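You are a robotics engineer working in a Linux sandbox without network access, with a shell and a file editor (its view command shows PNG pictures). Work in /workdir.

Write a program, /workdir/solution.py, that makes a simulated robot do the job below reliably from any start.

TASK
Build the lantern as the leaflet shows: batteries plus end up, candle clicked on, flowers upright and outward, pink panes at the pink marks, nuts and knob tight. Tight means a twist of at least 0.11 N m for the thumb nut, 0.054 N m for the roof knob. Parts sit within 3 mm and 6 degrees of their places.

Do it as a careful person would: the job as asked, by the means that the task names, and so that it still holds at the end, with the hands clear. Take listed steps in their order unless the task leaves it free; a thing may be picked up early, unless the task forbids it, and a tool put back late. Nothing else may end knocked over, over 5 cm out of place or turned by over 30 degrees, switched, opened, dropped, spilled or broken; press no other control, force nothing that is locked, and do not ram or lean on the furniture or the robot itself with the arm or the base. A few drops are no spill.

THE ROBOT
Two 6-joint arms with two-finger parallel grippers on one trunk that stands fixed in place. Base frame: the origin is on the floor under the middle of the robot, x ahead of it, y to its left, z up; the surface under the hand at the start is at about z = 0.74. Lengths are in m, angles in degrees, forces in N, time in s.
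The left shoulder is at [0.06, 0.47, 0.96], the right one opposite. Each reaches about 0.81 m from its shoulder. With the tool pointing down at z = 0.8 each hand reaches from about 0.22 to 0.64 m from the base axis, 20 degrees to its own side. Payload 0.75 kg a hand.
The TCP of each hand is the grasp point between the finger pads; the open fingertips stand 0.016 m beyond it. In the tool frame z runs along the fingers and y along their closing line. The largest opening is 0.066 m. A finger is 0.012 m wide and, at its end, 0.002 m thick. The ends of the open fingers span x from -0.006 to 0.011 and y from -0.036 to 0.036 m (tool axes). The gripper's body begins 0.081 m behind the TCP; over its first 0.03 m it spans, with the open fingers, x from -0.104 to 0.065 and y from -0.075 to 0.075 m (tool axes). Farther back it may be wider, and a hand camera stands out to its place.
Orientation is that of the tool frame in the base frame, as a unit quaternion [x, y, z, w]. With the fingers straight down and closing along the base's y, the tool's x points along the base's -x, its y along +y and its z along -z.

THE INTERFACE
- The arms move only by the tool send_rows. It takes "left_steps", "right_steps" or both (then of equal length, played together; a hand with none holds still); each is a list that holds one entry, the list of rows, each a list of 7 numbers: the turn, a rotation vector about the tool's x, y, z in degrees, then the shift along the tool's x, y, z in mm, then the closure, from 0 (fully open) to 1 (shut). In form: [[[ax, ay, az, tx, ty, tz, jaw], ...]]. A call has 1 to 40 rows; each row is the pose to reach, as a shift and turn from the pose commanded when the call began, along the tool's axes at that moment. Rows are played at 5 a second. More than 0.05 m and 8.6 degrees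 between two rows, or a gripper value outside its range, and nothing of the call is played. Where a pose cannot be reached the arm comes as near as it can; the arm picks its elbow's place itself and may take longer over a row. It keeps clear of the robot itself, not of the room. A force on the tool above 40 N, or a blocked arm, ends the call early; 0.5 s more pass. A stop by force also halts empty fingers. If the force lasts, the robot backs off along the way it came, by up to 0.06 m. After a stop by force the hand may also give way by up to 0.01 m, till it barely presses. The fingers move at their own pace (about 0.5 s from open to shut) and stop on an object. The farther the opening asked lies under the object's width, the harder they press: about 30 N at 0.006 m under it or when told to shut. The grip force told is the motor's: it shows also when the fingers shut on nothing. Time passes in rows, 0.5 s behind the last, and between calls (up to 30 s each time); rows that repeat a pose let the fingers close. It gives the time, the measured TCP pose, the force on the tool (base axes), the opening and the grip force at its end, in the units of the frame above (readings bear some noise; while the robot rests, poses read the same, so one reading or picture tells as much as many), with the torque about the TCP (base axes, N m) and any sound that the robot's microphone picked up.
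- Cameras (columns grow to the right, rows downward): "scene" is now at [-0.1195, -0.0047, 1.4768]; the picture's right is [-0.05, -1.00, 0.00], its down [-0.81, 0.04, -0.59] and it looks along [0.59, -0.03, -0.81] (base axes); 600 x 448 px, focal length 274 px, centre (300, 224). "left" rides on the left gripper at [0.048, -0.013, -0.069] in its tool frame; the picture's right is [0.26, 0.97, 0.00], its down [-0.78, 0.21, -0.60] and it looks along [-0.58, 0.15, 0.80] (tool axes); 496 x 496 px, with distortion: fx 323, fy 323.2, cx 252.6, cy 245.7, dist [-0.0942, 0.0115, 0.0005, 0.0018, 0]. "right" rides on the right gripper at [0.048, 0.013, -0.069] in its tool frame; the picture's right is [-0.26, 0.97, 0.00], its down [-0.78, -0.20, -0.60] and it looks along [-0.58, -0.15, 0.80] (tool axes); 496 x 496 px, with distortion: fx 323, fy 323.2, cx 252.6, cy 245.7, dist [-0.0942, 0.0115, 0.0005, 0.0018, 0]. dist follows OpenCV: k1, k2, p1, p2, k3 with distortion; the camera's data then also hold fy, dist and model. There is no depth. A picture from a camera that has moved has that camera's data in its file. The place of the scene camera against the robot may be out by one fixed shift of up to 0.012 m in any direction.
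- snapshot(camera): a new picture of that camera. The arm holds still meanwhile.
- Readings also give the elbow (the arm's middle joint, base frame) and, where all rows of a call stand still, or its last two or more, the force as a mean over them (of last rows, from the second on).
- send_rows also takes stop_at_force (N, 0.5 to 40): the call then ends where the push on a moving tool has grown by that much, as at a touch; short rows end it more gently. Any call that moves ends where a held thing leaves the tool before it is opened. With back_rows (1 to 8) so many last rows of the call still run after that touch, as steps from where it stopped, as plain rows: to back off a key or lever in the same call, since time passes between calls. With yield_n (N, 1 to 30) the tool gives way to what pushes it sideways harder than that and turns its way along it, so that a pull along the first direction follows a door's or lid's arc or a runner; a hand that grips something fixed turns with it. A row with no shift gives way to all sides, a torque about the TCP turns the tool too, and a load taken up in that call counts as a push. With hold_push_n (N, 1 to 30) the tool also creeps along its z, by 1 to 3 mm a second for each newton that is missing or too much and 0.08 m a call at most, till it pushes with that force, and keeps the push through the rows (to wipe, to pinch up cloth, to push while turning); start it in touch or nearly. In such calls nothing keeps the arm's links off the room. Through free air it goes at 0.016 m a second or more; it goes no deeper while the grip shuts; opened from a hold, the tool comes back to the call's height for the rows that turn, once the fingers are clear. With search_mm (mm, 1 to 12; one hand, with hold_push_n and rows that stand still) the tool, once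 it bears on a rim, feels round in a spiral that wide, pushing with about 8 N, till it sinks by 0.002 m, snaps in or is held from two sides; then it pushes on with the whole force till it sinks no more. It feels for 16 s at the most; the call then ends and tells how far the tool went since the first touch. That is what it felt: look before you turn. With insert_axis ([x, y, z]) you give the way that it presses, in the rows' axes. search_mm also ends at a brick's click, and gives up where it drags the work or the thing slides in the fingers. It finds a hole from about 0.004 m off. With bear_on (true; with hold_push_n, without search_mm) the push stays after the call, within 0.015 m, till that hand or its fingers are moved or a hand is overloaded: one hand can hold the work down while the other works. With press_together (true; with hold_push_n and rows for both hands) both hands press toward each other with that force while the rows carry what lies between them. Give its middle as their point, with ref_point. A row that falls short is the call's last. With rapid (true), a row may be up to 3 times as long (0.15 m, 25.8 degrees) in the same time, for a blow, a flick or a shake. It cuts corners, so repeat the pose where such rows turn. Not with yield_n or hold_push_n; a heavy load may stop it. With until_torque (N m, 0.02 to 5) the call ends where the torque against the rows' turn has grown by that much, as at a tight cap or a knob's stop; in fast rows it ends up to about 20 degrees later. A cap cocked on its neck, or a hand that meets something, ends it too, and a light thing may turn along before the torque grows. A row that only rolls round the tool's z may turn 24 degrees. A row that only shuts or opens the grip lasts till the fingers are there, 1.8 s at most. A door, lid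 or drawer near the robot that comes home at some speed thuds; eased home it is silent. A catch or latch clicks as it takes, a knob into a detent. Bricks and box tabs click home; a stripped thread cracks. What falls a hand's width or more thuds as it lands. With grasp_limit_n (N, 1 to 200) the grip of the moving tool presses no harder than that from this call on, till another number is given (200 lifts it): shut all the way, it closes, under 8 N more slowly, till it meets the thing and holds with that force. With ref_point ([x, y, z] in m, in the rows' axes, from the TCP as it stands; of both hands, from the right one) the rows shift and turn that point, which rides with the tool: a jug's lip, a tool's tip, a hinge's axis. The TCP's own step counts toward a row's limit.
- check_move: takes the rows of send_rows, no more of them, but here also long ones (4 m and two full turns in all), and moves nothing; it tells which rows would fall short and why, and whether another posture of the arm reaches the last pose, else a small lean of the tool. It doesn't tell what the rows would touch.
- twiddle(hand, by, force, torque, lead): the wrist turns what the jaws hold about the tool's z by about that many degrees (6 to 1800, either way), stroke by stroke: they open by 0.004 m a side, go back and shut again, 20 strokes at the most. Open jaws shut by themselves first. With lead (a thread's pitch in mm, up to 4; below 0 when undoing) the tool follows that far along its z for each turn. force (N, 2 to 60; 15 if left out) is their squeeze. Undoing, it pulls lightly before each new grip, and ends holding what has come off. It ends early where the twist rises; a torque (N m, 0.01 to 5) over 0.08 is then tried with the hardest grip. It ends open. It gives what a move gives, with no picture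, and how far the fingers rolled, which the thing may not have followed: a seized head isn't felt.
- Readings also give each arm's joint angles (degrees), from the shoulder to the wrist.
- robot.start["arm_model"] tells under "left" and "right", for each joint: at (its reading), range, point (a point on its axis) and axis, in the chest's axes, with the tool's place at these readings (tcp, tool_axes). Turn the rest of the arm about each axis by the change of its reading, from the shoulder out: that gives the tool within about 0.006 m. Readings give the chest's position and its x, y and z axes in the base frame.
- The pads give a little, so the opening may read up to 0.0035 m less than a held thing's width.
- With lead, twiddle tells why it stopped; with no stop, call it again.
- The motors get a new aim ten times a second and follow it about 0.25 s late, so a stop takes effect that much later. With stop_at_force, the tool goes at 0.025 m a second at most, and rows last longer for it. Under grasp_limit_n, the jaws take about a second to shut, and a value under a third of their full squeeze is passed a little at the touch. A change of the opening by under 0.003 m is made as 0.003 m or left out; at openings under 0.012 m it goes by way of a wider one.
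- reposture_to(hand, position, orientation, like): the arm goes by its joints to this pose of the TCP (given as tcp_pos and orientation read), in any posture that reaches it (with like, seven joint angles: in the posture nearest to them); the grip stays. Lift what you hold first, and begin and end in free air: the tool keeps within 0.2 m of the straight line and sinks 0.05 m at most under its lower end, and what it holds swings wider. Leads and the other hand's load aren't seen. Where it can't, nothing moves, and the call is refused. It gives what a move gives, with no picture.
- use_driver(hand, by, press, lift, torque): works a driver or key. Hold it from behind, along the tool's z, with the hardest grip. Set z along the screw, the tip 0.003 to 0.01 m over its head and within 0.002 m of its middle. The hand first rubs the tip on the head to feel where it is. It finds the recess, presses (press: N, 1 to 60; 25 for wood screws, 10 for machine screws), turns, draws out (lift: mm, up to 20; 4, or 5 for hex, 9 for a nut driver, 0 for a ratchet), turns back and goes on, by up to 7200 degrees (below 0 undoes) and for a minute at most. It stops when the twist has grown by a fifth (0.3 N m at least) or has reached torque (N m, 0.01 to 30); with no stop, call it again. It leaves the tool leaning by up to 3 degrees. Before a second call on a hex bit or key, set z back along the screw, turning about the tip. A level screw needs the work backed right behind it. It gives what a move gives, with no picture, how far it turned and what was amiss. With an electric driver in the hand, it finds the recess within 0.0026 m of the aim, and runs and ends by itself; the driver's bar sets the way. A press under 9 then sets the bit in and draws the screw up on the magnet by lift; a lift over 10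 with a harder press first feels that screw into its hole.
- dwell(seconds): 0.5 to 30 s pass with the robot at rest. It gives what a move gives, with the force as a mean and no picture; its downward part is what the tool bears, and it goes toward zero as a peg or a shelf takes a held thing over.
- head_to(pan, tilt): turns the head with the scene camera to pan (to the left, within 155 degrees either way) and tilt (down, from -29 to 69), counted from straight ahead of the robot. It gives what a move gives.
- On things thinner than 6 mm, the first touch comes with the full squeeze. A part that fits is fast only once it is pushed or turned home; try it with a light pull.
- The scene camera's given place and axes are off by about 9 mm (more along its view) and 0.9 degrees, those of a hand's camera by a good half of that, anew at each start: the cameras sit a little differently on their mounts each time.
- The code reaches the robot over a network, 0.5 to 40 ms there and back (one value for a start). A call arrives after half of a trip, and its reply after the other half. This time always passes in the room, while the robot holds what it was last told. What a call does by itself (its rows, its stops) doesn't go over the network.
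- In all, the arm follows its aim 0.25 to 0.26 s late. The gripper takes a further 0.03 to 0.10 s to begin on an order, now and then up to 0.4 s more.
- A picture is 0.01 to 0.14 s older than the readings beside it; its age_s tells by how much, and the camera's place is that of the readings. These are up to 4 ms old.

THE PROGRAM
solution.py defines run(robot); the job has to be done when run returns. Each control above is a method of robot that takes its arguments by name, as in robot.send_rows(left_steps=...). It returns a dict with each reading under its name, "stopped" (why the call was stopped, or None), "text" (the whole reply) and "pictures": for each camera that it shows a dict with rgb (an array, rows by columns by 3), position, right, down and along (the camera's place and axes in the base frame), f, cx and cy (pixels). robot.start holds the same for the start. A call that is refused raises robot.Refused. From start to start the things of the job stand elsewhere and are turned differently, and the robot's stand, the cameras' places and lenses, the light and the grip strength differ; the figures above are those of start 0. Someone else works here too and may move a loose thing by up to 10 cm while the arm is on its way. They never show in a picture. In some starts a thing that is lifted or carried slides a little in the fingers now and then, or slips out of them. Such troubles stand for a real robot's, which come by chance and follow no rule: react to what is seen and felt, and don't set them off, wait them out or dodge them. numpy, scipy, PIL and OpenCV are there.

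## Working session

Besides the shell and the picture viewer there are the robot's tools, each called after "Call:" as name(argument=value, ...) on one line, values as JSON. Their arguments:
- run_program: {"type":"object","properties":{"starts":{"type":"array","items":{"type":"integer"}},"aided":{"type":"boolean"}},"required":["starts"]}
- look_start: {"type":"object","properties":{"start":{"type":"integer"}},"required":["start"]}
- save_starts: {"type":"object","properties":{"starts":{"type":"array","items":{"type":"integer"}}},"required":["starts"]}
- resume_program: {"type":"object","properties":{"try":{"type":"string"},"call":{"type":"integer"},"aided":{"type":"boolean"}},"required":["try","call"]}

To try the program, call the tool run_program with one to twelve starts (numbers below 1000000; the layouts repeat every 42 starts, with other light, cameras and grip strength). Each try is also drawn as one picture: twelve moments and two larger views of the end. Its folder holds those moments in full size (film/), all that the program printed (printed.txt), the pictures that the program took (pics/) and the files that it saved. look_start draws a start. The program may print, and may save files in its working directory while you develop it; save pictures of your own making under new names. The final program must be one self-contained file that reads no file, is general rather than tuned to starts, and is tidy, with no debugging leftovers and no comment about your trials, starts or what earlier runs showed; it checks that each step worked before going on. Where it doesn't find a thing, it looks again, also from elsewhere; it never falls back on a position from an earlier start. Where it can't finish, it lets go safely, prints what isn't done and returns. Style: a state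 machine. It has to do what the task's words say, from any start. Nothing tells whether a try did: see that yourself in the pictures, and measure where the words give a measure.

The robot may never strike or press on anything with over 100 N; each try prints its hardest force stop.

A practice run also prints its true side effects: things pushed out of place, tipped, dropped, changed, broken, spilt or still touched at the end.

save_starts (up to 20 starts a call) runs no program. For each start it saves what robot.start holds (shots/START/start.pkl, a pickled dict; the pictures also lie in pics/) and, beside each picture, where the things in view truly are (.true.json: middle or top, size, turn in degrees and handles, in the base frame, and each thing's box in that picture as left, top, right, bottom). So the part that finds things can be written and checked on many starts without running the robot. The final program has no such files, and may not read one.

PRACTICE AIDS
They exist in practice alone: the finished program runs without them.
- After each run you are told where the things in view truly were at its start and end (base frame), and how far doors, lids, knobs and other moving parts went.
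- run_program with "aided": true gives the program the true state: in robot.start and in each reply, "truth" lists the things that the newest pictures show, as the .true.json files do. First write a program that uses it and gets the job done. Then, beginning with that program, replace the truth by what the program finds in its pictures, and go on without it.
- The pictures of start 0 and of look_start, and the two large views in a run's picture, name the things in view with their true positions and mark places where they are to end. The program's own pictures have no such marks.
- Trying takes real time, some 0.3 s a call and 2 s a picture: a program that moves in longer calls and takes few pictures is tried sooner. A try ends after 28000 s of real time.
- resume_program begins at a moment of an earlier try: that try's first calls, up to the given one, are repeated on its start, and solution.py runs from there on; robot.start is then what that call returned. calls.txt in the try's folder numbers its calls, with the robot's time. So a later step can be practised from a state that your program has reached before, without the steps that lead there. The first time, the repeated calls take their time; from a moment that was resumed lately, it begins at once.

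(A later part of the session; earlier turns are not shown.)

Call:
run_program(starts=[140,143,161,164,126,132,136,137,139,144,145,146])

```text
start 140: the program ran to its end; ended at 3655 s after 2109 calls; force stops 0; side effects: none; picture: runs/045_start140/film.png
truly, at the start (base frame, m): battery holder middle [0.455, -0.2, 0.774], turned -90.0 degrees; battery middle [0.382, -0.142, 0.776], turned -77.0 degrees; battery middle [0.337, -0.1, 0.776], turned -169.0 degrees; corner post middle [0.595, 0.1, 0.811], turned -90.0 degrees; corner post middle [0.595, 0.16, 0.811], turned -90.0 degrees; corner post middle [0.595, 0.22, 0.811], turned -90.0 degrees; corner post middle [0.595, 0.28, 0.811], turned -90.0 degrees; pink flower pane middle [0.603, -0.23, 0.807], turned -90.0 degrees; blue flower pane middle [0.603, -0.36, 0.807], turned -90.0 degrees; pink flower pane middle [0.533, -0.23, 0.807], turned -90.0 degrees; blue flower pane middle [0.533, -0.36, 0.807], turned -90.0 degrees; top frame middle [0.44, 0.25, 0.768], turned -90.0 degrees; lantern roof middle [0.474, 0.094, 0.778], turned -11.0 degrees; candle middle [0.429, -0.315, 0.778], turned -55.0 degrees; thumb nut middle [0.392, -0.19, 0.757], turned -172.0 degrees; thumb nut middle [0.333, -0.21, 0.757], turned -44.0 degrees
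truly, at the end (base frame, m): corner post middle [0.462, -0.077, 0.827], turned 90.0 degrees; corner post middle [0.462, 0.024, 0.827], turned -179.0 degrees; corner post middle [0.563, 0.023, 0.827], turned 179.0 degrees; corner post middle [0.562, -0.077, 0.827], turned -90.0 degrees; pink flower pane middle [0.462, -0.027, 0.829], turned -90.0 degrees; blue flower pane middle [0.512, 0.023, 0.829], turned 179.0 degrees; blue flower pane middle [0.512, -0.077, 0.829], turned -1.0 degrees; top frame middle [0.511, -0.026, 0.89], turned -90.0 degrees; lantern roof middle [0.512, -0.026, 0.914], turned -20.0 degrees; thumb nut middle [0.562, 0.023, 0.899], turned 108.0 degrees; thumb nut middle [0.462, 0.024, 0.899], turned -94.0 degrees; thumb nut middle [0.462, -0.076, 0.899], turned -126.0 degrees; thumb nut middle [0.562, -0.077, 0.899], turned -81.0 degrees; roof knob middle [0.512, -0.026, 0.942], turned -49.0 degrees
[-0.77, -0.29, -0.12,  0.01,  0.14,  0.  ]))
  seated [-0.77 -0.29 -0.12  0.01  0.14  0.  ] base [-17.97  24.92  -0.09]
[1884] advance roof
[1884] choose 
  time 5654 cpu 150
[1884] inspect roof knob
  seen [ -67. -364.    9.] [('knob', 66, 99, 2, 0), ('knob', 66, 99, 2, 1), ('knob', 34, 87, 1, 179), (' nut', 22, 100, 0, 0)]
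[1892] plan roof knob
  chain 1.81 place right 6.4
[1892] pick roof knob
  before grasp 0.59 122 [-0.03  0.42  0.19  0.8   0.29  0.  ]
  approach miss [-0.11 -0.16  0.61]
  gap 24.8 of 25.4
  in hand [0.35] [-0.18 -0.01 -0.18 -0.02  0.79  0.03]  [{'r': 81, 'b': 76}] [-17.92  24.99  -0.08]
[1902] plan roof knob
  chain 0.51 place right 6.4
[1902] place roof knob
  in hand [0.36 0.51] [ 0.51  0.22 -0.78 -0.08  1.76  0.14]  [{'r': None, 'b': None}, {'r': 84, 'b': 64}] [-17.95  24.81  -0.09]
  hover miss [ 0.1  -0.24 -0.66] [-0.02 -0.91  0.  ]
  entered [ 0.35 -0.4  -0.75]
  entered [ 0.23 -0.3  -0.94]
  entered [ 0.71  0.39 -0.9 ]
  entered [-1.39 -0.96 -0.51]
  lift test 2.44 2.31
[1931] verify roof knob
  seat (array([0.63, 0.5 ]), array([-0.2 , -0.21,  6.76,  0.24, -0.05,  0.  ]))
  seated [-0.2  -0.21  6.76  0.24 -0.05  0.  ] base [-18.    24.09  -0.11]
[1933] screw roof knob
  stroke right 457.5 105.0 40.0
  height 6.38 creep [-0.06  0.37] pull [-0. -0.] aside [-0.16  0.3 ] [-18.17  24.08  -0.17]
  height 5.66 creep [0.23 0.28] pull [-0. -0.] aside [-0.3  0.3] [-17.91  23.99  -0.17]
  height 4.92 creep [-0.52  0.28] pull [ 0. -0.] aside [-0.17  0.3 ] [-18.19  24.15  -0.27]
  height 3.88 creep [ 0.02 -0.13] pull [-0. -0.] aside [-0.68  0.55] [-18.13  24.07  -0.17]
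  height 3.08 creep [0.03 0.19] pull [-0. -0.] aside [-1.    0.87] [-18.22  23.98  -0.19]
  height 2.36 creep [0.11 0.06] pull [-0. -0.] aside [-0.51  0.74] [-18.16  24.01  -0.16]
  height 1.66 creep [-0.01 -0.34] pull [-0. -0.] aside [-0.61  0.91] [-18.06  24.03  -0.15]
  height 0.96 creep [ 0.03 -0.04] pull [-0. -0.] aside [-0.71  0.58] [-18.2   24.06  -0.18]
  height 0.59 creep [-0.14 -0.17] pull [-0. -0.] aside [-0.44  0.67] [-18.18  24.09  -0.15]
  twist [ 0.    0.05  0.04  0.1   0.06  0.08 -0.06  0.02  0.16  0.21  0.23] idle [ 0.05  0.02 -0.05 -0.05  0.05] height 0.54 [-18.29  24.09  -0.19]
  twist [0.   0.05 0.   0.03 0.12 0.14 0.18 0.12 0.13 0.13 0.13] idle [ 0.05  0.02 -0.05 -0.05  0.05] height 0.54 [-18.28  23.99  -0.28]
[2105] advance roof knob
[2105] choose 
  time 6450 cpu 164
[2105] finish 
The lantern is built.
calls 2109 time 6454 cpu 164 MB 206 goals left 0

start 143: the program ran to its end; ended at 4321 s after 2342 calls; force stops 0; side effects: lan roof on the floor; picture: runs/045_start143/film.png
truly, at the start (base frame, m): battery holder middle [0.437, -0.236, 0.774], turned -38.0 degrees; battery middle [0.514, 0.111, 0.776], turned -97.0 degrees; battery middle [0.395, 0.153, 0.776], turned 5.0 degrees; corner post middle [0.595, 0.1, 0.811], turned -90.0 degrees; corner post middle [0.595, 0.16, 0.811], turned -90.0 degrees; corner post middle [0.595, 0.22, 0.811], turned -90.0 degrees; corner post middle [0.595, 0.28, 0.811], turned -90.0 degrees; pink flower pane middle [0.603, -0.23, 0.807], turned -90.0 degrees; blue flower pane middle [0.603, -0.36, 0.807], turned -90.0 degrees; pink flower pane middle [0.533, -0.23, 0.807], turned -90.0 degrees; blue flower pane middle [0.533, -0.36, 0.807], turned -90.0 degrees; top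 frame middle [0.44, 0.25, 0.768], turned -90.0 degrees; lantern roof middle [0.359, 0.073, 0.778], turned -10.0 degrees; candle middle [0.447, -0.348, 0.778], turned -168.0 degrees; thumb nut middle [0.406, -0.129, 0.757], turned -135.0 degrees; thumb nut middle [0.331, -0.267, 0.757], turned 113.0 degrees
truly, at the end (base frame, m): corner post middle [0.461, -0.071, 0.827], turned 82.0 degrees; corner post middle [0.475, 0.028, 0.827], turned 172.0 degrees; corner post middle [0.574, 0.014, 0.827], turned -98.0 degrees; corner post middle [0.56, -0.085, 0.827], turned -99.0 degrees; pink flower pane middle [0.467, -0.022, 0.829], turned -98.0 degrees; blue flower pane middle [0.524, 0.021, 0.829], turned 172.0 degrees; pink flower pane middle [0.566, -0.036, 0.829], turned 82.0 degrees; blue flower pane middle [0.51, -0.078, 0.829], turned -8.0 degrees; top frame middle [0.518, -0.027, 0.89], turned -98.0 degrees; candle middle [0.517, -0.029, 0.819], turned -102.0 degrees; thumb nut middle [0.574, 0.015, 0.899], turned -133.0 degrees; thumb nut middle [0.56, -0.084, 0.899], turned 149.0 degrees; thumb nut middle [0.461, -0.07, 0.899], turned 78.0 degrees; thumb nut middle [0.475, 0.029, 0.899], turned -144.0 degrees; roof knob middle [0.476, -0.427, 0.76], turned 102.0 degrees
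17, 0, 0), ('roof', 12, 19, 0, 129)]
  seen [  88. -204.   14.] [('roof', 10, 7, 0, 0), ('roof', 11, 6, 0, 129), ('roof', 10, 5, 0, 129), ('roof', 9, 4, 0, 130)]
  seen [-80. -40.  36.] [('roof', 12, 23, 0, 130), ('roof', 13, 7, 0, 130), ('roof', 13, 7, 0, 130), ('roof', 12, 4, 0, 130)]
  seen [-104.  236.   14.] [('roof', 12, 6, 0, 130), ('roof', 12, 4, 0, 129), ('roof', 12, 4, 0, 129), ('roof', 13, 1, 0, 130)]
  seen [-44. -52.  14.] [('roof', 14, 23, 0, 129), ('roof', 15, 8, 0, 129), ('roof', 12, 11, 0, 130), ('roof', 17, 0, 0, 129)]
  seen [  8. -60.  14.] [('roof', 13, 15, 0, 0), ('roof', 12, 19, 0, 129), ('roof', 19, 0, 0, 129), ('roof', 13, 2, 0, 129)]
  seen [-32. -56.  14.] [('roof', 10, 6, 0, 129), ('roof', 12, 2, 0, 130), ('roof', 11, 0, 0, 129), ('roof', 5, 8, 0, 0)]
  seen [-68. -44.  36.] [('roof', 12, 30, 0, 129), ('roof', 11, 24, 0, 129), ('roof', 11, 24, 0, 129), ('roof', 11, 2, 0, 130)]
  seen [  88. -204.   14.] [('roof', 10, 7, 0, 0), ('roof', 11, 6, 0, 129), ('roof', 10, 5, 0, 129), ('roof', 9, 4, 0, 130)]
  seen [-32. -56.  14.] [('roof', 10, 6, 0, 129), ('roof', 12, 2, 0, 130), ('roof', 11, 0, 0, 129), ('roof', 5, 8, 0, 0)]
  seen [-252. -240.    3.] [('roof', 9, 6, 0, 130), ('roof', 7, 5, 0, 129), ('roof', 8, 2, 0, 130), ('roof', 5, 2, 0, 0)]
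  seen [-104.  236.   14.] [('roof', 12, 4, 0, 130), ('roof', 11, 3, 0, 129), ('roof', 11, 0, 0, 129), ('roof', 10, 2, 0, 129)]
  seen [-68. -44.  36.] [('roof', 12, 30, 0, 129), ('roof', 11, 24, 0, 129), ('roof', 11, 24, 0, 129), ('roof', 11, 2, 0, 130)]
  seen [  88. -204.   14.] [('roof', 10, 7, 0, 0), ('roof', 11, 6, 0, 129), ('roof', 10, 5, 0, 129), ('roof', 9, 4, 0, 130)]
  seen [-32. -56.  14.] [('roof', 10, 6, 0, 129), ('roof', 12, 2, 0, 130), ('roof', 11, 0, 0, 129), ('roof', 5, 8, 0, 0)]
  seen [-68. -44.  36.] [('roof', 12, 31, 0, 129), ('roof', 12, 29, 0, 130), ('roof', 12, 5, 0, 130), ('roof', 11, 6, 0, 129)]
  seen [-104.  236.   14.] [('roof', 12, 4, 0, 130), ('roof', 11, 3, 0, 129), ('roof', 11, 0, 0, 129), ('roof', 10, 2, 0, 129)]
  seen [  88. -204.   14.] [('roof', 10, 7, 0, 0), ('roof', 11, 6, 0, 129), ('roof', 10, 5, 0, 129), ('roof', 9, 4, 0, 130)]
  seen [ 12. -60.  14.] [('roof', 14, 31, 0, 129), ('roof', 13, 15, 0, 130), ('roof', 12, 13, 0, 129), ('roof', 14, 6, 0, 129)]
  searched 26 30 ['roof']
[2340] choose roof
  time 5905 cpu 624
Trouble: found no roof
[2340] give_up roof
[2340] finish roof
Not done: roof, roof knob
calls 2342 time 5909 cpu 625 MB 201 goals left 2

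start 161: the program ran to its end; ended at 3227 s after 1912 calls; force stops 0; side effects: none; picture: runs/045_start161/film.png
truly, at the start (base frame, m): battery holder middle [0.301, -0.05, 0.764], turned 99.0 degrees; battery middle [0.294, -0.258, 0.765], turned -75.0 degrees; battery middle [0.356, 0.063, 0.776], turned -87.0 degrees; corner post middle [0.595, 0.15, 0.811], turned -90.0 degrees; corner post middle [0.595, 0.21, 0.811], turned -90.0 degrees; corner post middle [0.595, 0.27, 0.811], turned -90.0 degrees; corner post middle [0.595, 0.33, 0.811], turned -90.0 degrees; pink flower pane middle [0.603, -0.18, 0.807], turned -90.0 degrees; blue flower pane middle [0.603, -0.31, 0.807], turned -90.0 degrees; pink flower pane middle [0.533, -0.18, 0.807], turned -90.0 degrees; blue flower pane middle [0.533, -0.31, 0.807], turned -90.0 degrees; top frame middle [0.44, 0.3, 0.768], turned -90.0 degrees; lantern roof middle [0.378, 0.155, 0.778], turned 42.0 degrees; candle middle [0.461, -0.268, 0.778], turned -149.0 degrees; thumb nut middle [0.434, -0.102, 0.757], turned -8.0 degrees; thumb nut middle [0.315, -0.225, 0.749], turned 92.0 degrees
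truly, at the end (base frame, m): corner post middle [0.454, -0.048, 0.827], turned -94.0 degrees; corner post middle [0.554, -0.055, 0.827], turned 176.0 degrees; corner post middle [0.461, 0.052, 0.827], turned -94.0 degrees; pink flower pane middle [0.457, 0.001, 0.829], turned -94.0 degrees; blue flower pane middle [0.505, -0.051, 0.829], turned -4.0 degrees; top frame middle [0.508, -0.001, 0.89], turned -4.0 degrees; lantern roof middle [0.509, -0.001, 0.914], turned -17.0 degrees; thumb nut middle [0.454, -0.048, 0.899], turned -128.0 degrees; thumb nut middle [0.554, -0.055, 0.899], turned -118.0 degrees; thumb nut middle [0.561, 0.045, 0.899], turned -119.0 degrees; thumb nut middle [0.461, 0.052, 0.899], turned 127.0 degrees; roof knob middle [0.509, -0.001, 0.942], turned -81.0 degrees
1632] inspect roof knob
  seen [ -41. -403.    1.] [('knob', 63, 97, 2, 26), ('knob', 63, 97, 2, 26), ('knob', 63, 95, 2, 26), ('knob', 33, 96, 0, 39)]
[1640] plan roof knob
  chain 1.8 place right 6.4
[1640] pick roof knob
  before grasp 0.61 116 [ 0.87 -0.32 -0.02 -0.22 -0.94 -0.99]
  approach miss [0.8  0.24 0.15]
  gap 24.8 of 25.4
  in hand [0.59] [-0.06 -0.04 -0.07  0.4   0.04 -0.34] wide [{'r': None, 'b': None}] [-19.9   0.8  -2.7]
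[1650] plan roof knob
  chain 0.74 place right 6.4
[1650] place roof knob
  in hand [0.51 0.49] [-0.05 -0.09  0.12  0.2   0.61 -0.16] wide [{'r': None, 'b': None}, {'r': 85, 'b': 68}] [-20.23   0.67  -2.56]
  hover miss [-0.4   0.39  1.44] [ 1.93 -0.25  0.  ]
  entered [1.38 2.31 4.56]
  entered [-0.91  0.42  3.36]
  entered [-0.1   0.75  3.39]
  entered [-0.9  -0.69  2.52]
  lift test 4.28 4.08
[1682] verify roof knob
  seat (array([0.64, 0.57]), array([-0.07,  0.76,  6.42, -0.01, -0.15,  0.  ]))
  seated [-0.07  0.76  6.42 -0.01 -0.15  0.  ] base [-20.48   0.18  -2.46]
[1684] screw roof knob
  stroke left 360.0 90.0 40.0
  height 6.55 creep [ 0.8  -0.17] pull [-0.  0.] aside [ 1.24 -0.52] [-20.67   0.25  -2.36]
  height 5.92 creep [-1.34  0.8 ] pull [ 0. -0.] aside [ 1.67 -0.4 ] [-20.72  -0.09  -2.33]
  height 5.07 creep [-0.16  0.12] pull [ 0. -0.] aside [ 1.49 -0.22] [-20.74   0.23  -2.31]
  height 4.33 creep [ 0.94 -0.07] pull [-0.  0.] aside [ 2.   -0.33] [-20.74   0.16  -2.29]
  height 3.71 creep [-0.78  0.04] pull [ 0. -0.] aside [ 1.37 -0.54] [-20.75   0.24  -2.31]
  height 2.61 creep [-0.12  0.22] pull [ 0. -0.] aside [ 1.49 -1.04] [-20.7    1.    -2.43]
  height 1.84 creep [0.24 0.07] pull [-0. -0.] aside [ 1.65 -0.72] [-20.81   0.53  -2.29]
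  height 0.89 creep [0.1  0.04] pull [-0. -0.] aside [ 2.35 -0.53] [-20.85   0.49  -2.28]
  height 0.71 creep [-0.54  0.07] pull [ 0. -0.] aside [2.07 0.32] [-20.87   0.49  -2.28]
  height 0.73 creep [ 0.23 -0.07] pull [-0.  0.] aside [ 1.48 -0.83] [-20.89   0.51  -2.29]
  height 0.74 creep [ 0.29 -0.35] pull [-0.  0.] aside [ 2.21 -0.06] [-20.67   0.32  -2.4 ]
  twist [0.   0.15 0.15 0.17 0.18 0.23 0.17 0.24 0.27 0.3  0.29] idle [ 0.05 -0.01 -0.04 -0.03 -0.04] height 0.78 [-22.21  -0.69  -3.64]
  twist [0.   0.16 0.06 0.1  0.2  0.13 0.16 0.25 0.17 0.27 0.29] idle [ 0.05 -0.01 -0.04 -0.03 -0.04] height 0.68 [-22.33  -0.79  -3.68]
[1908] advance roof knob
[1908] choose 
  time 5631 cpu 158
[1908] finish 
The lantern is built.
calls 1912 time 5636 cpu 158 MB 205 goals left 0

start 164: the program ran to its end; ended at 3382 s after 1971 calls; force stops 0; side effects: none; picture: runs/045_start164/film.png
truly, at the start (base frame, m): battery holder middle [0.365, -0.078, 0.774], turned 68.0 degrees; battery middle [0.658, 0.075, 0.765], turned 148.0 degrees; battery middle [0.505, 0.141, 0.776], turned -148.0 degrees; corner post middle [0.595, 0.15, 0.811], turned -90.0 degrees; corner post middle [0.595, 0.21, 0.811], turned -90.0 degrees; corner post middle [0.595, 0.27, 0.811], turned -90.0 degrees; corner post middle [0.595, 0.33, 0.811], turned -90.0 degrees; pink flower pane middle [0.603, -0.18, 0.807], turned -90.0 degrees; blue flower pane middle [0.603, -0.31, 0.807], turned -90.0 degrees; pink flower pane middle [0.533, -0.18, 0.807], turned -90.0 degrees; blue flower pane middle [0.533, -0.31, 0.807], turned -90.0 degrees; top frame middle [0.44, 0.3, 0.768], turned -90.0 degrees; lantern roof middle [0.354, 0.157, 0.778], turned 116.0 degrees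; candle middle [0.455, -0.245, 0.793], turned 90.0 degrees; thumb nut middle [0.311, -0.141, 0.746], turned -100.0 degrees; thumb nut middle [0.402, -0.199, 0.757], turned -175.0 degrees
truly, at the end (base frame, m): corner post middle [0.578, 0.045, 0.827], turned 88.0 degrees; corner post middle [0.478, 0.048, 0.827], turned -93.0 degrees; corner post middle [0.475, -0.053, 0.827], turned -91.0 degrees; corner post middle [0.576, -0.055, 0.827], turned -91.0 degrees; pink flower pane middle [0.476, -0.003, 0.829], turned -92.0 degrees; blue flower pane middle [0.529, 0.047, 0.829], turned 179.0 degrees; blue flower pane middle [0.526, -0.054, 0.829], turned -1.0 degrees; top frame middle [0.526, -0.003, 0.89], turned -91.0 degrees; lantern roof middle [0.527, -0.003, 0.914], turned -130.0 degrees; thumb nut middle [0.475, -0.052, 0.899], turned 70.0 degrees; thumb nut middle [0.578, 0.045, 0.899], turned -123.0 degrees; thumb nut middle [0.478, 0.048, 0.899], turned -139.0 degrees; thumb nut middle [0.575, -0.055, 0.899], turned 35.0 degrees; roof knob middle [0.527, -0.003, 0.942], turned 70.0 degrees
of knob
  seen [-104. -373.    9.] [('knob', 67, 95, 2, 0), ('knob', 67, 94, 2, 2), ('knob', 33, 94, 1, 179), (' nut', 25, 100, 0, 0)]
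[1693] plan roof knob
  chain 1.98 place right 6.4
[1693] pick roof knob
  before grasp 0.51 123 [-0.35  1.17  0.57  0.35  0.27  0.01]
  approach miss [-0.01  0.4  -0.86]
  gap 24.3 of 25.4
  in hand [0.39] [ 0.66 -0.07 -0.38 -0.35  0.42  0.61]  [{'r': 82, 'b': 66}] [-3.96 -2.82 -0.53]
[1704] plan roof knob
  chain 0.72 place right 6.4
[1704] place roof knob
  in hand [0.39 0.67] [-0.4   0.07 -0.46  0.06  0.59 -0.09]  [{'r': None, 'b': None}, {'r': 81, 'b': 67}] [-4.02 -2.87 -0.55]
  hover miss [-0.45 -0.29 -2.36] [0.32 0.5  0.  ]
  entered [ 0.12  0.66 -1.11]
  entered [-0.34  0.25 -0.95]
  entered [-0.26 -0.62 -0.79]
  entered [ 0.95  0.88 -0.87]
  lift test 2.58 2.26
[1735] verify roof knob
  seat (array([0.65, 0.45]), array([ 0.88,  1.23,  6.95, -0.72, -0.13, -0.  ]))
  seated [ 0.88  1.23  6.95 -0.72 -0.13 -0.  ] base [-4.25 -3.52 -1.2 ]
[1737] screw roof knob
  stroke right 90.0 90.0 40.0
  height 6.72 creep [-0.52  0.27] pull [ 0. -0.] aside [-0.56  1.05] [-4.38 -3.44 -1.37]
  height 5.74 creep [ 0.34 -0.31] pull [-0.  0.] aside [-0.81  1.34] [-4.14 -3.23 -1.25]
  height 5.0 creep [-0.18  0.4 ] pull [ 0. -0.] aside [-0.96  1.  ] [-4.66 -3.   -1.42]
  height 4.32 creep [-0.02 -0.15] pull [0. 0.] aside [-1.    0.67] [-4.46 -3.36 -1.37]
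  height 3.66 creep [0.05 0.29] pull [ 0. -0.] aside [-1.34  0.26] [-4.11 -3.31 -1.36]
  height 2.62 creep [ 0.05 -0.12] pull [-0.  0.] aside [-0.81  0.6 ] [-4.07 -3.29 -1.34]
  height 1.93 creep [0.07 0.04] pull [-0. -0.] aside [-1.08  0.76] [-4.06 -3.26 -1.37]
  height 1.04 creep [-0.22  0.13] pull [ 0. -0.] aside [-0.64  0.28] [-4.03 -3.2  -1.35]
  height 0.8 creep [ 0.25 -0.16] pull [-0.  0.] aside [-1.27  0.53] [-4.03 -3.23 -1.35]
  height 0.73 creep [-0.02  0.02] pull [0. 0.] aside [-1.3   1.08] [-4.06 -3.16 -1.37]
  height 0.67 creep [0.07 0.06] pull [-0. -0.] aside [-1.2   1.08] [-4.06 -3.14 -1.38]
  height 0.75 creep [-0.16  0.02] pull [0. 0.] aside [-0.24  0.72] [-4.07 -3.14 -1.38]
  twist [0.   0.05 0.09 0.13 0.1  0.16 0.16 0.17 0.18 0.19 0.22] idle [0.03 0.04 0.02 0.03 0.03] height 0.67 [-3.66 -2.97 -1.05]
  twist [0.   0.05 0.08 0.09 0.08 0.11 0.09 0.14 0.2  0.13 0.2 ] idle [0.03 0.04 0.02 0.03 0.03] height 0.6 [-3.58 -2.83 -1.07]
[1967] advance roof knob
[1967] choose 
  time 5670 cpu 165
[1967] finish 
The lantern is built.
calls 1971 time 5674 cpu 165 MB 204 goals left 0

start 126: the program ran to its end; ended at 3240 s after 1832 calls; force stops 0; side effects: none; picture: runs/045_start126/film.png
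truly, at the start (base frame, m): battery holder middle [0.648, -0.26, 0.763], turned 127.0 degrees; corner post middle [0.545, 0.15, 0.811], turned -90.0 degrees; corner post middle [0.545, 0.21, 0.811], turned -90.0 degrees; corner post middle [0.545, 0.27, 0.811], turned -90.0 degrees; corner post middle [0.545, 0.33, 0.811], turned -90.0 degrees; pink flower pane middle [0.553, -0.18, 0.807], turned -90.0 degrees; blue flower pane middle [0.553, -0.31, 0.807], turned -90.0 degrees; pink flower pane middle [0.483, -0.18, 0.807], turned -90.0 degrees; blue flower pane middle [0.483, -0.31, 0.807], turned -90.0 degrees; top frame middle [0.39, 0.3, 0.768], turned -90.0 degrees; lantern roof middle [0.385, 0.155, 0.778], turned -90.0 degrees; candle middle [0.394, -0.304, 0.778], turned -74.0 degrees; thumb nut middle [0.281, -0.051, 0.757], turned -53.0 degrees; thumb nut middle [0.277, -0.149, 0.757], turned -68.0 degrees; thumb nut middle [0.249, -0.205, 0.746], turned 11.0 degrees; thumb nut middle [0.31, -0.314, 0.757], turned 146.0 degrees
truly, at the end (base frame, m): corner post middle [0.539, 0.031, 0.827], turned 168.0 degrees; corner post middle [0.419, -0.045, 0.827], turned -12.0 degrees; corner post middle [0.44, 0.053, 0.827], turned -12.0 degrees; corner post middle [0.517, -0.067, 0.827], turned -103.0 degrees; pink flower pane middle [0.429, 0.004, 0.83], turned -102.0 degrees; blue flower pane middle [0.49, 0.041, 0.829], turned 168.0 degrees; blue flower pane middle [0.469, -0.056, 0.829], turned -12.0 degrees; top frame middle [0.479, -0.007, 0.89], turned -12.0 degrees; lantern roof middle [0.48, -0.006, 0.914], turned 105.0 degrees; thumb nut middle [0.517, -0.067, 0.899], turned 124.0 degrees; thumb nut middle [0.538, 0.031, 0.899], turned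 -175.0 degrees; thumb nut middle [0.441, 0.052, 0.899], turned -110.0 degrees; thumb nut middle [0.419, -0.045, 0.899], turned -156.0 degrees; roof knob middle [0.48, -0.006, 0.942], turned 133.0 degrees
 0.19 -0.  ] base [ -1.02  -5.55 -11.82]
[1604] advance roof
[1604] choose 
  time 4473 cpu 145
[1604] inspect roof knob
  seen [-144. -372.    9.] [('knob', 64, 93, 2, 0), ('knob', 64, 94, 2, 1), ('knob', 48, 96, 2, 179), (' nut', 23, 97, 0, 0)]
[1612] plan roof knob
  chain 1.74 place right 6.4
[1612] pick roof knob
  before grasp 0.69 121 [ 0.6   1.1   0.04  0.54  0.78 -0.01]
  approach miss [ 0.71  0.21 -1.03]
  gap 24.4 of 25.4
  in hand [0.77] [-0.16 -0.16  0.1  -0.82 -2.14 -1.07] wide [{'r': None, 'b': None}] [ -1.04  -5.53 -11.83]
[1623] plan roof knob
  chain 0.66 place right 6.4
[1623] place roof knob
  in hand [0.78 0.76] [ 0.54 -0.21 -0.97  0.85  2.17  1.05] wide [{'r': 89, 'b': 74}, {'r': 82, 'b': 59}] [ -1.06  -5.88 -11.84]
  hover miss [-0.6   0.49  1.05] [ 1.34 -0.43  0.  ]
  entered [ 0.38 -0.7  -1.07]
  entered [ 0.11  0.82 -1.13]
  entered [-0.09  0.79 -1.14]
  entered [-0.71 -0.53 -1.22]
  lift test 2.48 3.11
[1652] verify roof knob
  seat (array([0.66, 0.7 ]), array([-0.58, -0.77,  6.27, -0.04, -0.14,  0.  ]))
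  seated [-0.58 -0.77  6.27 -0.04 -0.14  0.  ] base [ -1.34  -6.96 -11.89]
[1654] screw roof knob
  stroke right 465.0 112.5 40.0
  height 6.18 creep [-0.08  0.31] pull [0. 0.] aside [-0.08  0.37] [ -1.24  -6.83 -12.2 ]
  height 5.52 creep [-0.07  0.03] pull [0. 0.] aside [0.47 0.84] [ -1.2   -7.15 -12.05]
  height 4.55 creep [-0.25  0.15] pull [0. 0.] aside [0.29 1.32] [ -1.21  -7.23 -12.11]
  height 3.86 creep [-0.1   0.09] pull [0. 0.] aside [0.61 1.23] [ -1.37  -7.33 -12.12]
  height 3.24 creep [-0.14  0.14] pull [0. 0.] aside [0.91 1.04] [ -1.44  -7.32 -12.14]
  height 2.5 creep [-0.2   0.43] pull [0. 0.] aside [1.09 1.39] [ -1.54  -7.35 -12.15]
  height 1.58 creep [ 0.09 -0.46] pull [0. 0.] aside [1.07 1.39] [ -1.58  -7.38 -12.18]
  height 0.66 creep [-0.07 -0.17] pull [0. 0.] aside [1.01 1.03] [ -1.62  -7.41 -12.18]
  height 0.78 creep [ 0.43 -0.32] pull [-0.  0.] aside [1.16 1.72] [ -1.64  -7.4  -12.19]
  height 0.48 creep [0.12 0.13] pull [0. 0.] aside [0.18 0.92] [ -1.68  -7.41 -12.18]
  twist [ 0.   -0.11 -0.02  0.17  0.1   0.08  0.13  0.18  0.19  0.16  0.2 ] idle [ 0.01 -0.01 -0.    0.02  0.  ] height 0.63 [ -1.7   -7.45 -12.21]
  twist [ 0.   -0.08 -0.02  0.05  0.11  0.12  0.05  0.14  0.13  0.14  0.15] idle [ 0.01 -0.01 -0.    0.02  0.  ] height 0.61 [ -1.69  -7.33 -12.28]
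[1828] advance roof knob
[1828] choose 
  time 5263 cpu 159
[1828] finish 
The lantern is built.
calls 1832 time 5268 cpu 159 MB 200 goals left 0

start 132: the program ran to its end; ended at 3152 s after 1767 calls; force stops 0; side effects: none; picture: runs/045_start132/film.png
truly, at the start (base frame, m): battery holder middle [0.405, -0.15, 0.774], turned -90.0 degrees; battery middle [0.603, -0.077, 0.765], turned -111.0 degrees; battery middle [0.506, 0.201, 0.776], turned 156.0 degrees; corner post middle [0.545, 0.15, 0.811], turned -90.0 degrees; corner post middle [0.545, 0.21, 0.811], turned -90.0 degrees; corner post middle [0.545, 0.27, 0.811], turned -90.0 degrees; corner post middle [0.545, 0.33, 0.811], turned -90.0 degrees; pink flower pane middle [0.553, -0.18, 0.807], turned -90.0 degrees; blue flower pane middle [0.553, -0.31, 0.807], turned -90.0 degrees; pink flower pane middle [0.483, -0.18, 0.807], turned -90.0 degrees; blue flower pane middle [0.483, -0.31, 0.807], turned -90.0 degrees; top frame middle [0.39, 0.3, 0.768], turned -90.0 degrees; lantern roof middle [0.33, 0.153, 0.778], turned 38.0 degrees; candle middle [0.437, -0.283, 0.778], turned -73.0 degrees; thumb nut middle [0.276, -0.122, 0.757], turned -155.0 degrees; thumb nut middle [0.294, -0.187, 0.757], turned 63.0 degrees
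truly, at the end (base frame, m): corner post middle [0.42, -0.056, 0.827], turned -92.0 degrees; corner post middle [0.523, 0.04, 0.827], turned 178.0 degrees; corner post middle [0.424, 0.044, 0.827], turned -94.0 degrees; corner post middle [0.52, -0.06, 0.827], turned -92.0 degrees; pink flower pane middle [0.421, -0.006, 0.829], turned -92.0 degrees; blue flower pane middle [0.473, 0.042, 0.829], turned 178.0 degrees; blue flower pane middle [0.469, -0.058, 0.829], turned -2.0 degrees; top frame middle [0.472, -0.008, 0.89], turned -3.0 degrees; lantern roof middle [0.472, -0.007, 0.914], turned -10.0 degrees; thumb nut middle [0.524, 0.04, 0.899], turned -146.0 degrees; thumb nut middle [0.52, -0.06, 0.899], turned -81.0 degrees; thumb nut middle [0.424, 0.044, 0.899], turned -132.0 degrees; thumb nut middle [0.42, -0.056, 0.899], turned 158.0 degrees; roof knob middle [0.472, -0.007, 0.942], turned 103.0 degrees
-2.26]
[1528] advance roof
[1528] choose 
  time 4394 cpu 142
[1528] inspect roof knob
  seen [-114. -341.    9.] [('knob', 62, 90, 2, 0), ('knob', 64, 90, 2, 4), (' nut', 29, 100, 0, 0), ('knob', 32, 85, 1, 179)]
[1537] plan roof knob
  chain 1.81 place right 6.4
[1537] pick roof knob
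  before grasp 0.69 121 [ 0.3   0.47 -0.   -0.1   0.46  0.01]
  approach miss [ 1.41 -0.11  0.01]
  gap 24.2 of 25.4
  in hand [0.77] [-0.25  0.1   0.22  0.78  0.42  0.92] wide [{'r': None, 'b': None}] [-7.6  -7.61 -2.26]
[1548] plan roof knob
  chain 0.67 place right 6.4
[1548] place roof knob
  in hand [0.78 0.6 ] [ 0.68 -0.22 -1.27 -0.21 -0.49 -0.26] wide [{'r': 69, 'b': 87}, {'r': 84, 'b': 60}] [-7.62 -7.8  -2.24]
  hover miss [-0.57  0.5  -1.17] [-0.14  1.27  0.  ]
  entered [ 0.3   1.55 -0.35]
  entered [-0.61 -0.19 -0.57]
  entered [-0.51 -0.03 -0.66]
  entered [ 0.53  0.74 -0.67]
  lift test 3.93 3.4
[1579] verify roof knob
  seat (array([0.53, 0.71]), array([ 0.6 ,  0.31,  7.29,  0.29,  0.08, -0.01]))
  seated [ 0.6   0.31  7.29  0.29  0.08 -0.01] base [-7.48 -8.19 -2.22]
[1581] screw roof knob
  stroke right 472.5 127.5 40.0
  height 6.47 creep [-0.59 -0.52] pull [0. 0.] aside [0.02 0.2 ] [-7.7  -8.03 -2.21]
  height 5.85 creep [-0.88 -0.2 ] pull [0. 0.] aside [-0.31  1.37] [-7.53 -7.99 -2.13]
  height 5.14 creep [-0.43 -0.52] pull [0. 0.] aside [-0.41  1.39] [-7.87 -7.95 -2.25]
  height 4.21 creep [ 0.64 -0.42] pull [0. 0.] aside [-0.3   0.91] [-7.82 -7.76 -2.24]
  height 3.38 creep [-0.29  0.52] pull [0. 0.] aside [-0.69  1.26] [-7.81 -7.73 -2.23]
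  height 2.44 creep [ 0.15 -0.24] pull [0. 0.] aside [-1.02  1.59] [-7.84 -7.8  -2.21]
  height 1.58 creep [-0.11  0.13] pull [0. 0.] aside [-0.45  1.21] [-7.86 -7.88 -2.19]
  height 0.97 creep [-0.16 -0.16] pull [0. 0.] aside [-0.99  1.37] [-7.89 -7.85 -2.19]
  height 0.89 creep [ 0.08 -0.06] pull [0. 0.] aside [-1.17  1.63] [-7.91 -7.84 -2.19]
  height 0.67 creep [0.21 0.04] pull [0. 0.] aside [-0.99  1.52] [-7.94 -7.83 -2.19]
  height 0.8 creep [-0.11  0.25] pull [0. 0.] aside [-1.03  0.96] [-7.95 -7.87 -2.19]
  twist [0.   0.02 0.   0.09 0.16 0.13 0.16 0.2  0.16 0.2  0.23] idle [-0.01 -0.03  0.    0.06  0.01] height 0.69 [-7.95 -7.96 -2.27]
  twist [0.   0.06 0.03 0.12 0.08 0.07 0.21 0.19 0.2  0.21 0.2 ] idle [-0.01 -0.03  0.    0.06  0.01] height 0.61 [-7.99 -8.12 -2.23]
[1763] advance roof knob
[1763] choose 
  time 5260 cpu 156
[1763] finish 
The lantern is built.
calls 1767 time 5264 cpu 156 MB 199 goals left 0

start 136: the program ran to its end; ended at 3208 s after 1823 calls; force stops 0; side effects: none; picture: runs/045_start136/film.png
truly, at the start (base frame, m): battery holder middle [0.282, -0.373, 0.774], turned 111.0 degrees; battery middle [0.245, -0.232, 0.747], turned 92.0 degrees; battery middle [0.244, 0.088, 0.765], turned 60.0 degrees; corner post middle [0.545, 0.15, 0.811], turned -90.0 degrees; corner post middle [0.545, 0.21, 0.811], turned -90.0 degrees; corner post middle [0.545, 0.27, 0.811], turned -90.0 degrees; corner post middle [0.545, 0.33, 0.811], turned -90.0 degrees; pink flower pane middle [0.553, -0.18, 0.807], turned -90.0 degrees; blue flower pane middle [0.553, -0.31, 0.807], turned -90.0 degrees; pink flower pane middle [0.483, -0.18, 0.807], turned -90.0 degrees; blue flower pane middle [0.483, -0.31, 0.807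], turned -90.0 degrees; top frame middle [0.39, 0.3, 0.768], turned -90.0 degrees; lantern roof middle [0.294, 0.163, 0.778], turned -83.0 degrees; candle middle [0.449, -0.262, 0.778], turned -53.0 degrees; thumb nut middle [0.283, -0.132, 0.757], turned -163.0 degrees; thumb nut middle [0.294, -0.188, 0.757], turned 125.0 degrees
truly, at the end (base frame, m): corner post middle [0.427, -0.05, 0.827], turned -97.0 degrees; corner post middle [0.438, 0.05, 0.827], turned -97.0 degrees; corner post middle [0.527, -0.061, 0.827], turned -96.0 degrees; pink flower pane middle [0.432, 0.001, 0.829], turned -96.0 degrees; blue flower pane middle [0.477, -0.056, 0.829], turned -6.0 degrees; top frame middle [0.483, -0.005, 0.89], turned -6.0 degrees; lantern roof middle [0.483, -0.004, 0.914], turned -27.0 degrees; thumb nut middle [0.427, -0.049, 0.899], turned 50.0 degrees; thumb nut middle [0.538, 0.038, 0.899], turned -156.0 degrees; thumb nut middle [0.439, 0.05, 0.899], turned -33.0 degrees; thumb nut middle [0.527, -0.061, 0.899], turned -14.0 degrees; roof knob middle [0.483, -0.004, 0.942], turned 163.0 degrees
  seat (array([0.68, 0.59]), array([-0.17, -0.53,  0.11, -0.09,  0.12,  0.  ]))
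  seated [-0.17 -0.53  0.11 -0.09  0.12  0.  ] base [ 3.52 -4.29 -6.22]
[1600] advance roof
[1600] choose 
  time 4370 cpu 147
[1600] inspect roof knob
  seen [-117. -411.   -2.] [('knob', 52, 98, 2, 2), ('knob', 49, 96, 2, 0), ('knob', 37, 92, 2, 179), (' nut', 21, 100, 0, 0)]
[1608] plan roof knob
  chain 1.87 place right 6.4
[1608] pick roof knob
  before grasp 0.58 117 [-0.08  0.12  0.01 -0.05  0.33  0.01]
  approach miss [ 0.34 -0.47 -0.87]
  gap 24.4 of 25.4
  in hand [0.73] [-0.2  -0.16  0.44 -2.27 -3.51 -2.17] wide [{'r': None, 'b': None}] [ 3.49 -4.27 -6.22]
[1618] plan roof knob
  chain 0.75 place right 6.4
[1618] place roof knob
  in hand [0.69 0.53] [ 0.1   0.01 -0.92 -0.29  1.66 -0.33] wide [{'r': 68, 'b': 75}, {'r': 78, 'b': 69}] [ 3.51 -4.39 -6.14]
  hover miss [ 0.94 -0.24 -1.15] [0.4  2.13 0.  ]
  entered [0.62 0.64 0.04]
  entered [ 0.27  0.25 -0.02]
  entered [-0.48 -0.36 -0.02]
  entered [-0.19  0.07  0.08]
  lift test 2.65 2.1
[1649] verify roof knob
  seat (array([0.52, 0.72]), array([ 0.04,  0.34,  6.78,  1.46,  0.57, -0.04]))
  seated [ 0.04  0.34  6.78  1.46  0.57 -0.04] base [ 3.59 -4.57 -5.91]
[1651] screw roof knob
  stroke right 465.0 112.5 40.0
  height 6.43 creep [-0.27  0.07] pull [0. 0.] aside [-0.44  0.97] [ 3.79 -4.82 -6.13]
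  height 5.83 creep [-0.35 -0.12] pull [0. 0.] aside [-1.01  1.44] [ 3.57 -4.49 -6.  ]
  height 4.85 creep [ 0.1  -0.38] pull [-0.  0.] aside [-0.76  1.57] [ 3.91 -4.57 -6.09]
  height 4.38 creep [-0.11 -0.16] pull [-0.  0.] aside [-0.41  1.09] [ 3.76 -4.68 -6.02]
  height 3.61 creep [-0.12  0.03] pull [-0.  0.] aside [-0.48  1.38] [ 3.68 -4.65 -6.1 ]
  height 2.57 creep [ 0.05 -0.36] pull [-0.  0.] aside [-0.35  0.88] [ 3.52 -4.8  -6.06]
  height 1.61 creep [0.09 0.29] pull [-0. -0.] aside [-0.85  1.63] [ 3.66 -4.69 -6.07]
  height 0.86 creep [ 0.02 -0.41] pull [-0.  0.] aside [-0.74  1.43] [ 3.53 -4.84 -6.09]
  height 0.59 creep [0.3  0.52] pull [-0. -0.] aside [0.01 1.34] [ 3.6  -4.8  -6.02]
  twist [ 0.    0.01  0.06  0.01 -0.03  0.09  0.11  0.21  0.15  0.21  0.21] idle [-0.05 -0.05 -0.03  0.05 -0.  ] height 0.67 [ 3.48 -5.12 -6.22]
  twist [ 0.    0.04 -0.01  0.11  0.11  0.13  0.13  0.18  0.13  0.18  0.22] idle [-0.05 -0.05 -0.03  0.05 -0.  ] height 0.88 [ 3.48 -5.01 -6.15]
[1819] advance roof knob
[1819] choose 
  time 5128 cpu 161
[1819] finish 
The lantern is built.
calls 1823 time 5134 cpu 161 MB 202 goals left 0

start 137: the program ran to its end; ended at 2985 s after 1724 calls; force stops 0; side effects: none; picture: runs/045_start137/film.png
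truly, at the start (base frame, m): battery holder middle [0.277, -0.125, 0.774], turned -179.0 degrees; battery middle [0.239, -0.022, 0.765], turned -2.0 degrees; battery middle [0.292, 0.185, 0.776], turned -116.0 degrees; corner post middle [0.545, 0.15, 0.811], turned -90.0 degrees; corner post middle [0.545, 0.21, 0.811], turned -90.0 degrees; corner post middle [0.545, 0.27, 0.811], turned -90.0 degrees; corner post middle [0.545, 0.33, 0.811], turned -90.0 degrees; pink flower pane middle [0.553, -0.18, 0.807], turned -90.0 degrees; blue flower pane middle [0.553, -0.31, 0.807], turned -90.0 degrees; pink flower pane middle [0.483, -0.18, 0.807], turned -90.0 degrees; blue flower pane middle [0.483, -0.31, 0.807], turned -90.0 degrees; top frame middle [0.39, 0.3, 0.768], turned -90.0 degrees; lantern roof middle [0.385, 0.155, 0.778], turned -90.0 degrees; candle middle [0.405, -0.245, 0.793], turned 90.0 degrees; thumb nut middle [0.349, -0.111, 0.757], turned -55.0 degrees; thumb nut middle [0.289, -0.199, 0.757], turned 86.0 degrees
truly, at the end (base frame, m): corner post middle [0.436, 0.057, 0.827], turned -97.0 degrees; corner post middle [0.425, -0.043, 0.827], turned -96.0 degrees; pink flower pane middle [0.43, 0.007, 0.829], turned -96.0 degrees; top frame middle [0.48, 0.001, 0.89], turned -6.0 degrees; lantern roof middle [0.48, 0.002, 0.914], turned -32.0 degrees; thumb nut middle [0.525, -0.053, 0.899], turned 168.0 degrees; thumb nut middle [0.536, 0.046, 0.899], turned -162.0 degrees; thumb nut middle [0.436, 0.057, 0.899], turned -25.0 degrees; thumb nut middle [0.426, -0.042, 0.899], turned 167.0 degrees; roof knob middle [0.48, 0.002, 0.942], turned 97.0 degrees
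-4.93]
  down -4.0 [ 0.53 -0.71 -0.18]
[1491] verify roof
  seat (array([0.62, 0.72]), array([ 0.32, -0.56, -0.34, -0.16, -0.06,  0.01]))
  seated [ 0.32 -0.56 -0.34 -0.16 -0.06  0.01] base [-0.01  2.   -5.66]
[1493] advance roof
[1493] choose 
  time 4481 cpu 132
[1493] inspect roof knob
  seen [ -53. -337.    9.] [('knob', 65, 92, 2, 0), ('knob', 65, 91, 2, 1), ('knob', 40, 96, 1, 179), (' nut', 28, 100, 0, 0)]
[1501] plan roof knob
  chain 1.81 place right 6.4
[1501] pick roof knob
  before grasp 0.59 125 [-0.17  0.07  0.11  0.43  0.46  0.  ]
  approach miss [ 0.12  0.06 -0.88]
  gap 24.6 of 25.4
  in hand [0.46] [-0.25  0.07 -0.86 -0.05 -0.64  0.08]  [{'r': None, 'b': 67}] [ 0.24  1.99 -5.61]
[1511] plan roof knob
  chain 0.74 place right 6.4
[1511] place roof knob
  in hand [0.52 0.66] [-0.05 -0.02  0.01  0.05  0.61 -0.1 ] wide [{'r': None, 'b': None}, {'r': 81, 'b': 73}] [ 0.36  1.94 -5.7 ]
  hover miss [-0.39  0.41 -0.2 ] [1.15 0.78 0.  ]
  entered [ 0.67  0.21 -1.2 ]
  lift test 3.12 2.81
[1540] verify roof knob
  seat (array([0.63, 0.53]), array([ 0.74, -0.28,  6.7 , -0.29, -0.48, -0.  ]))
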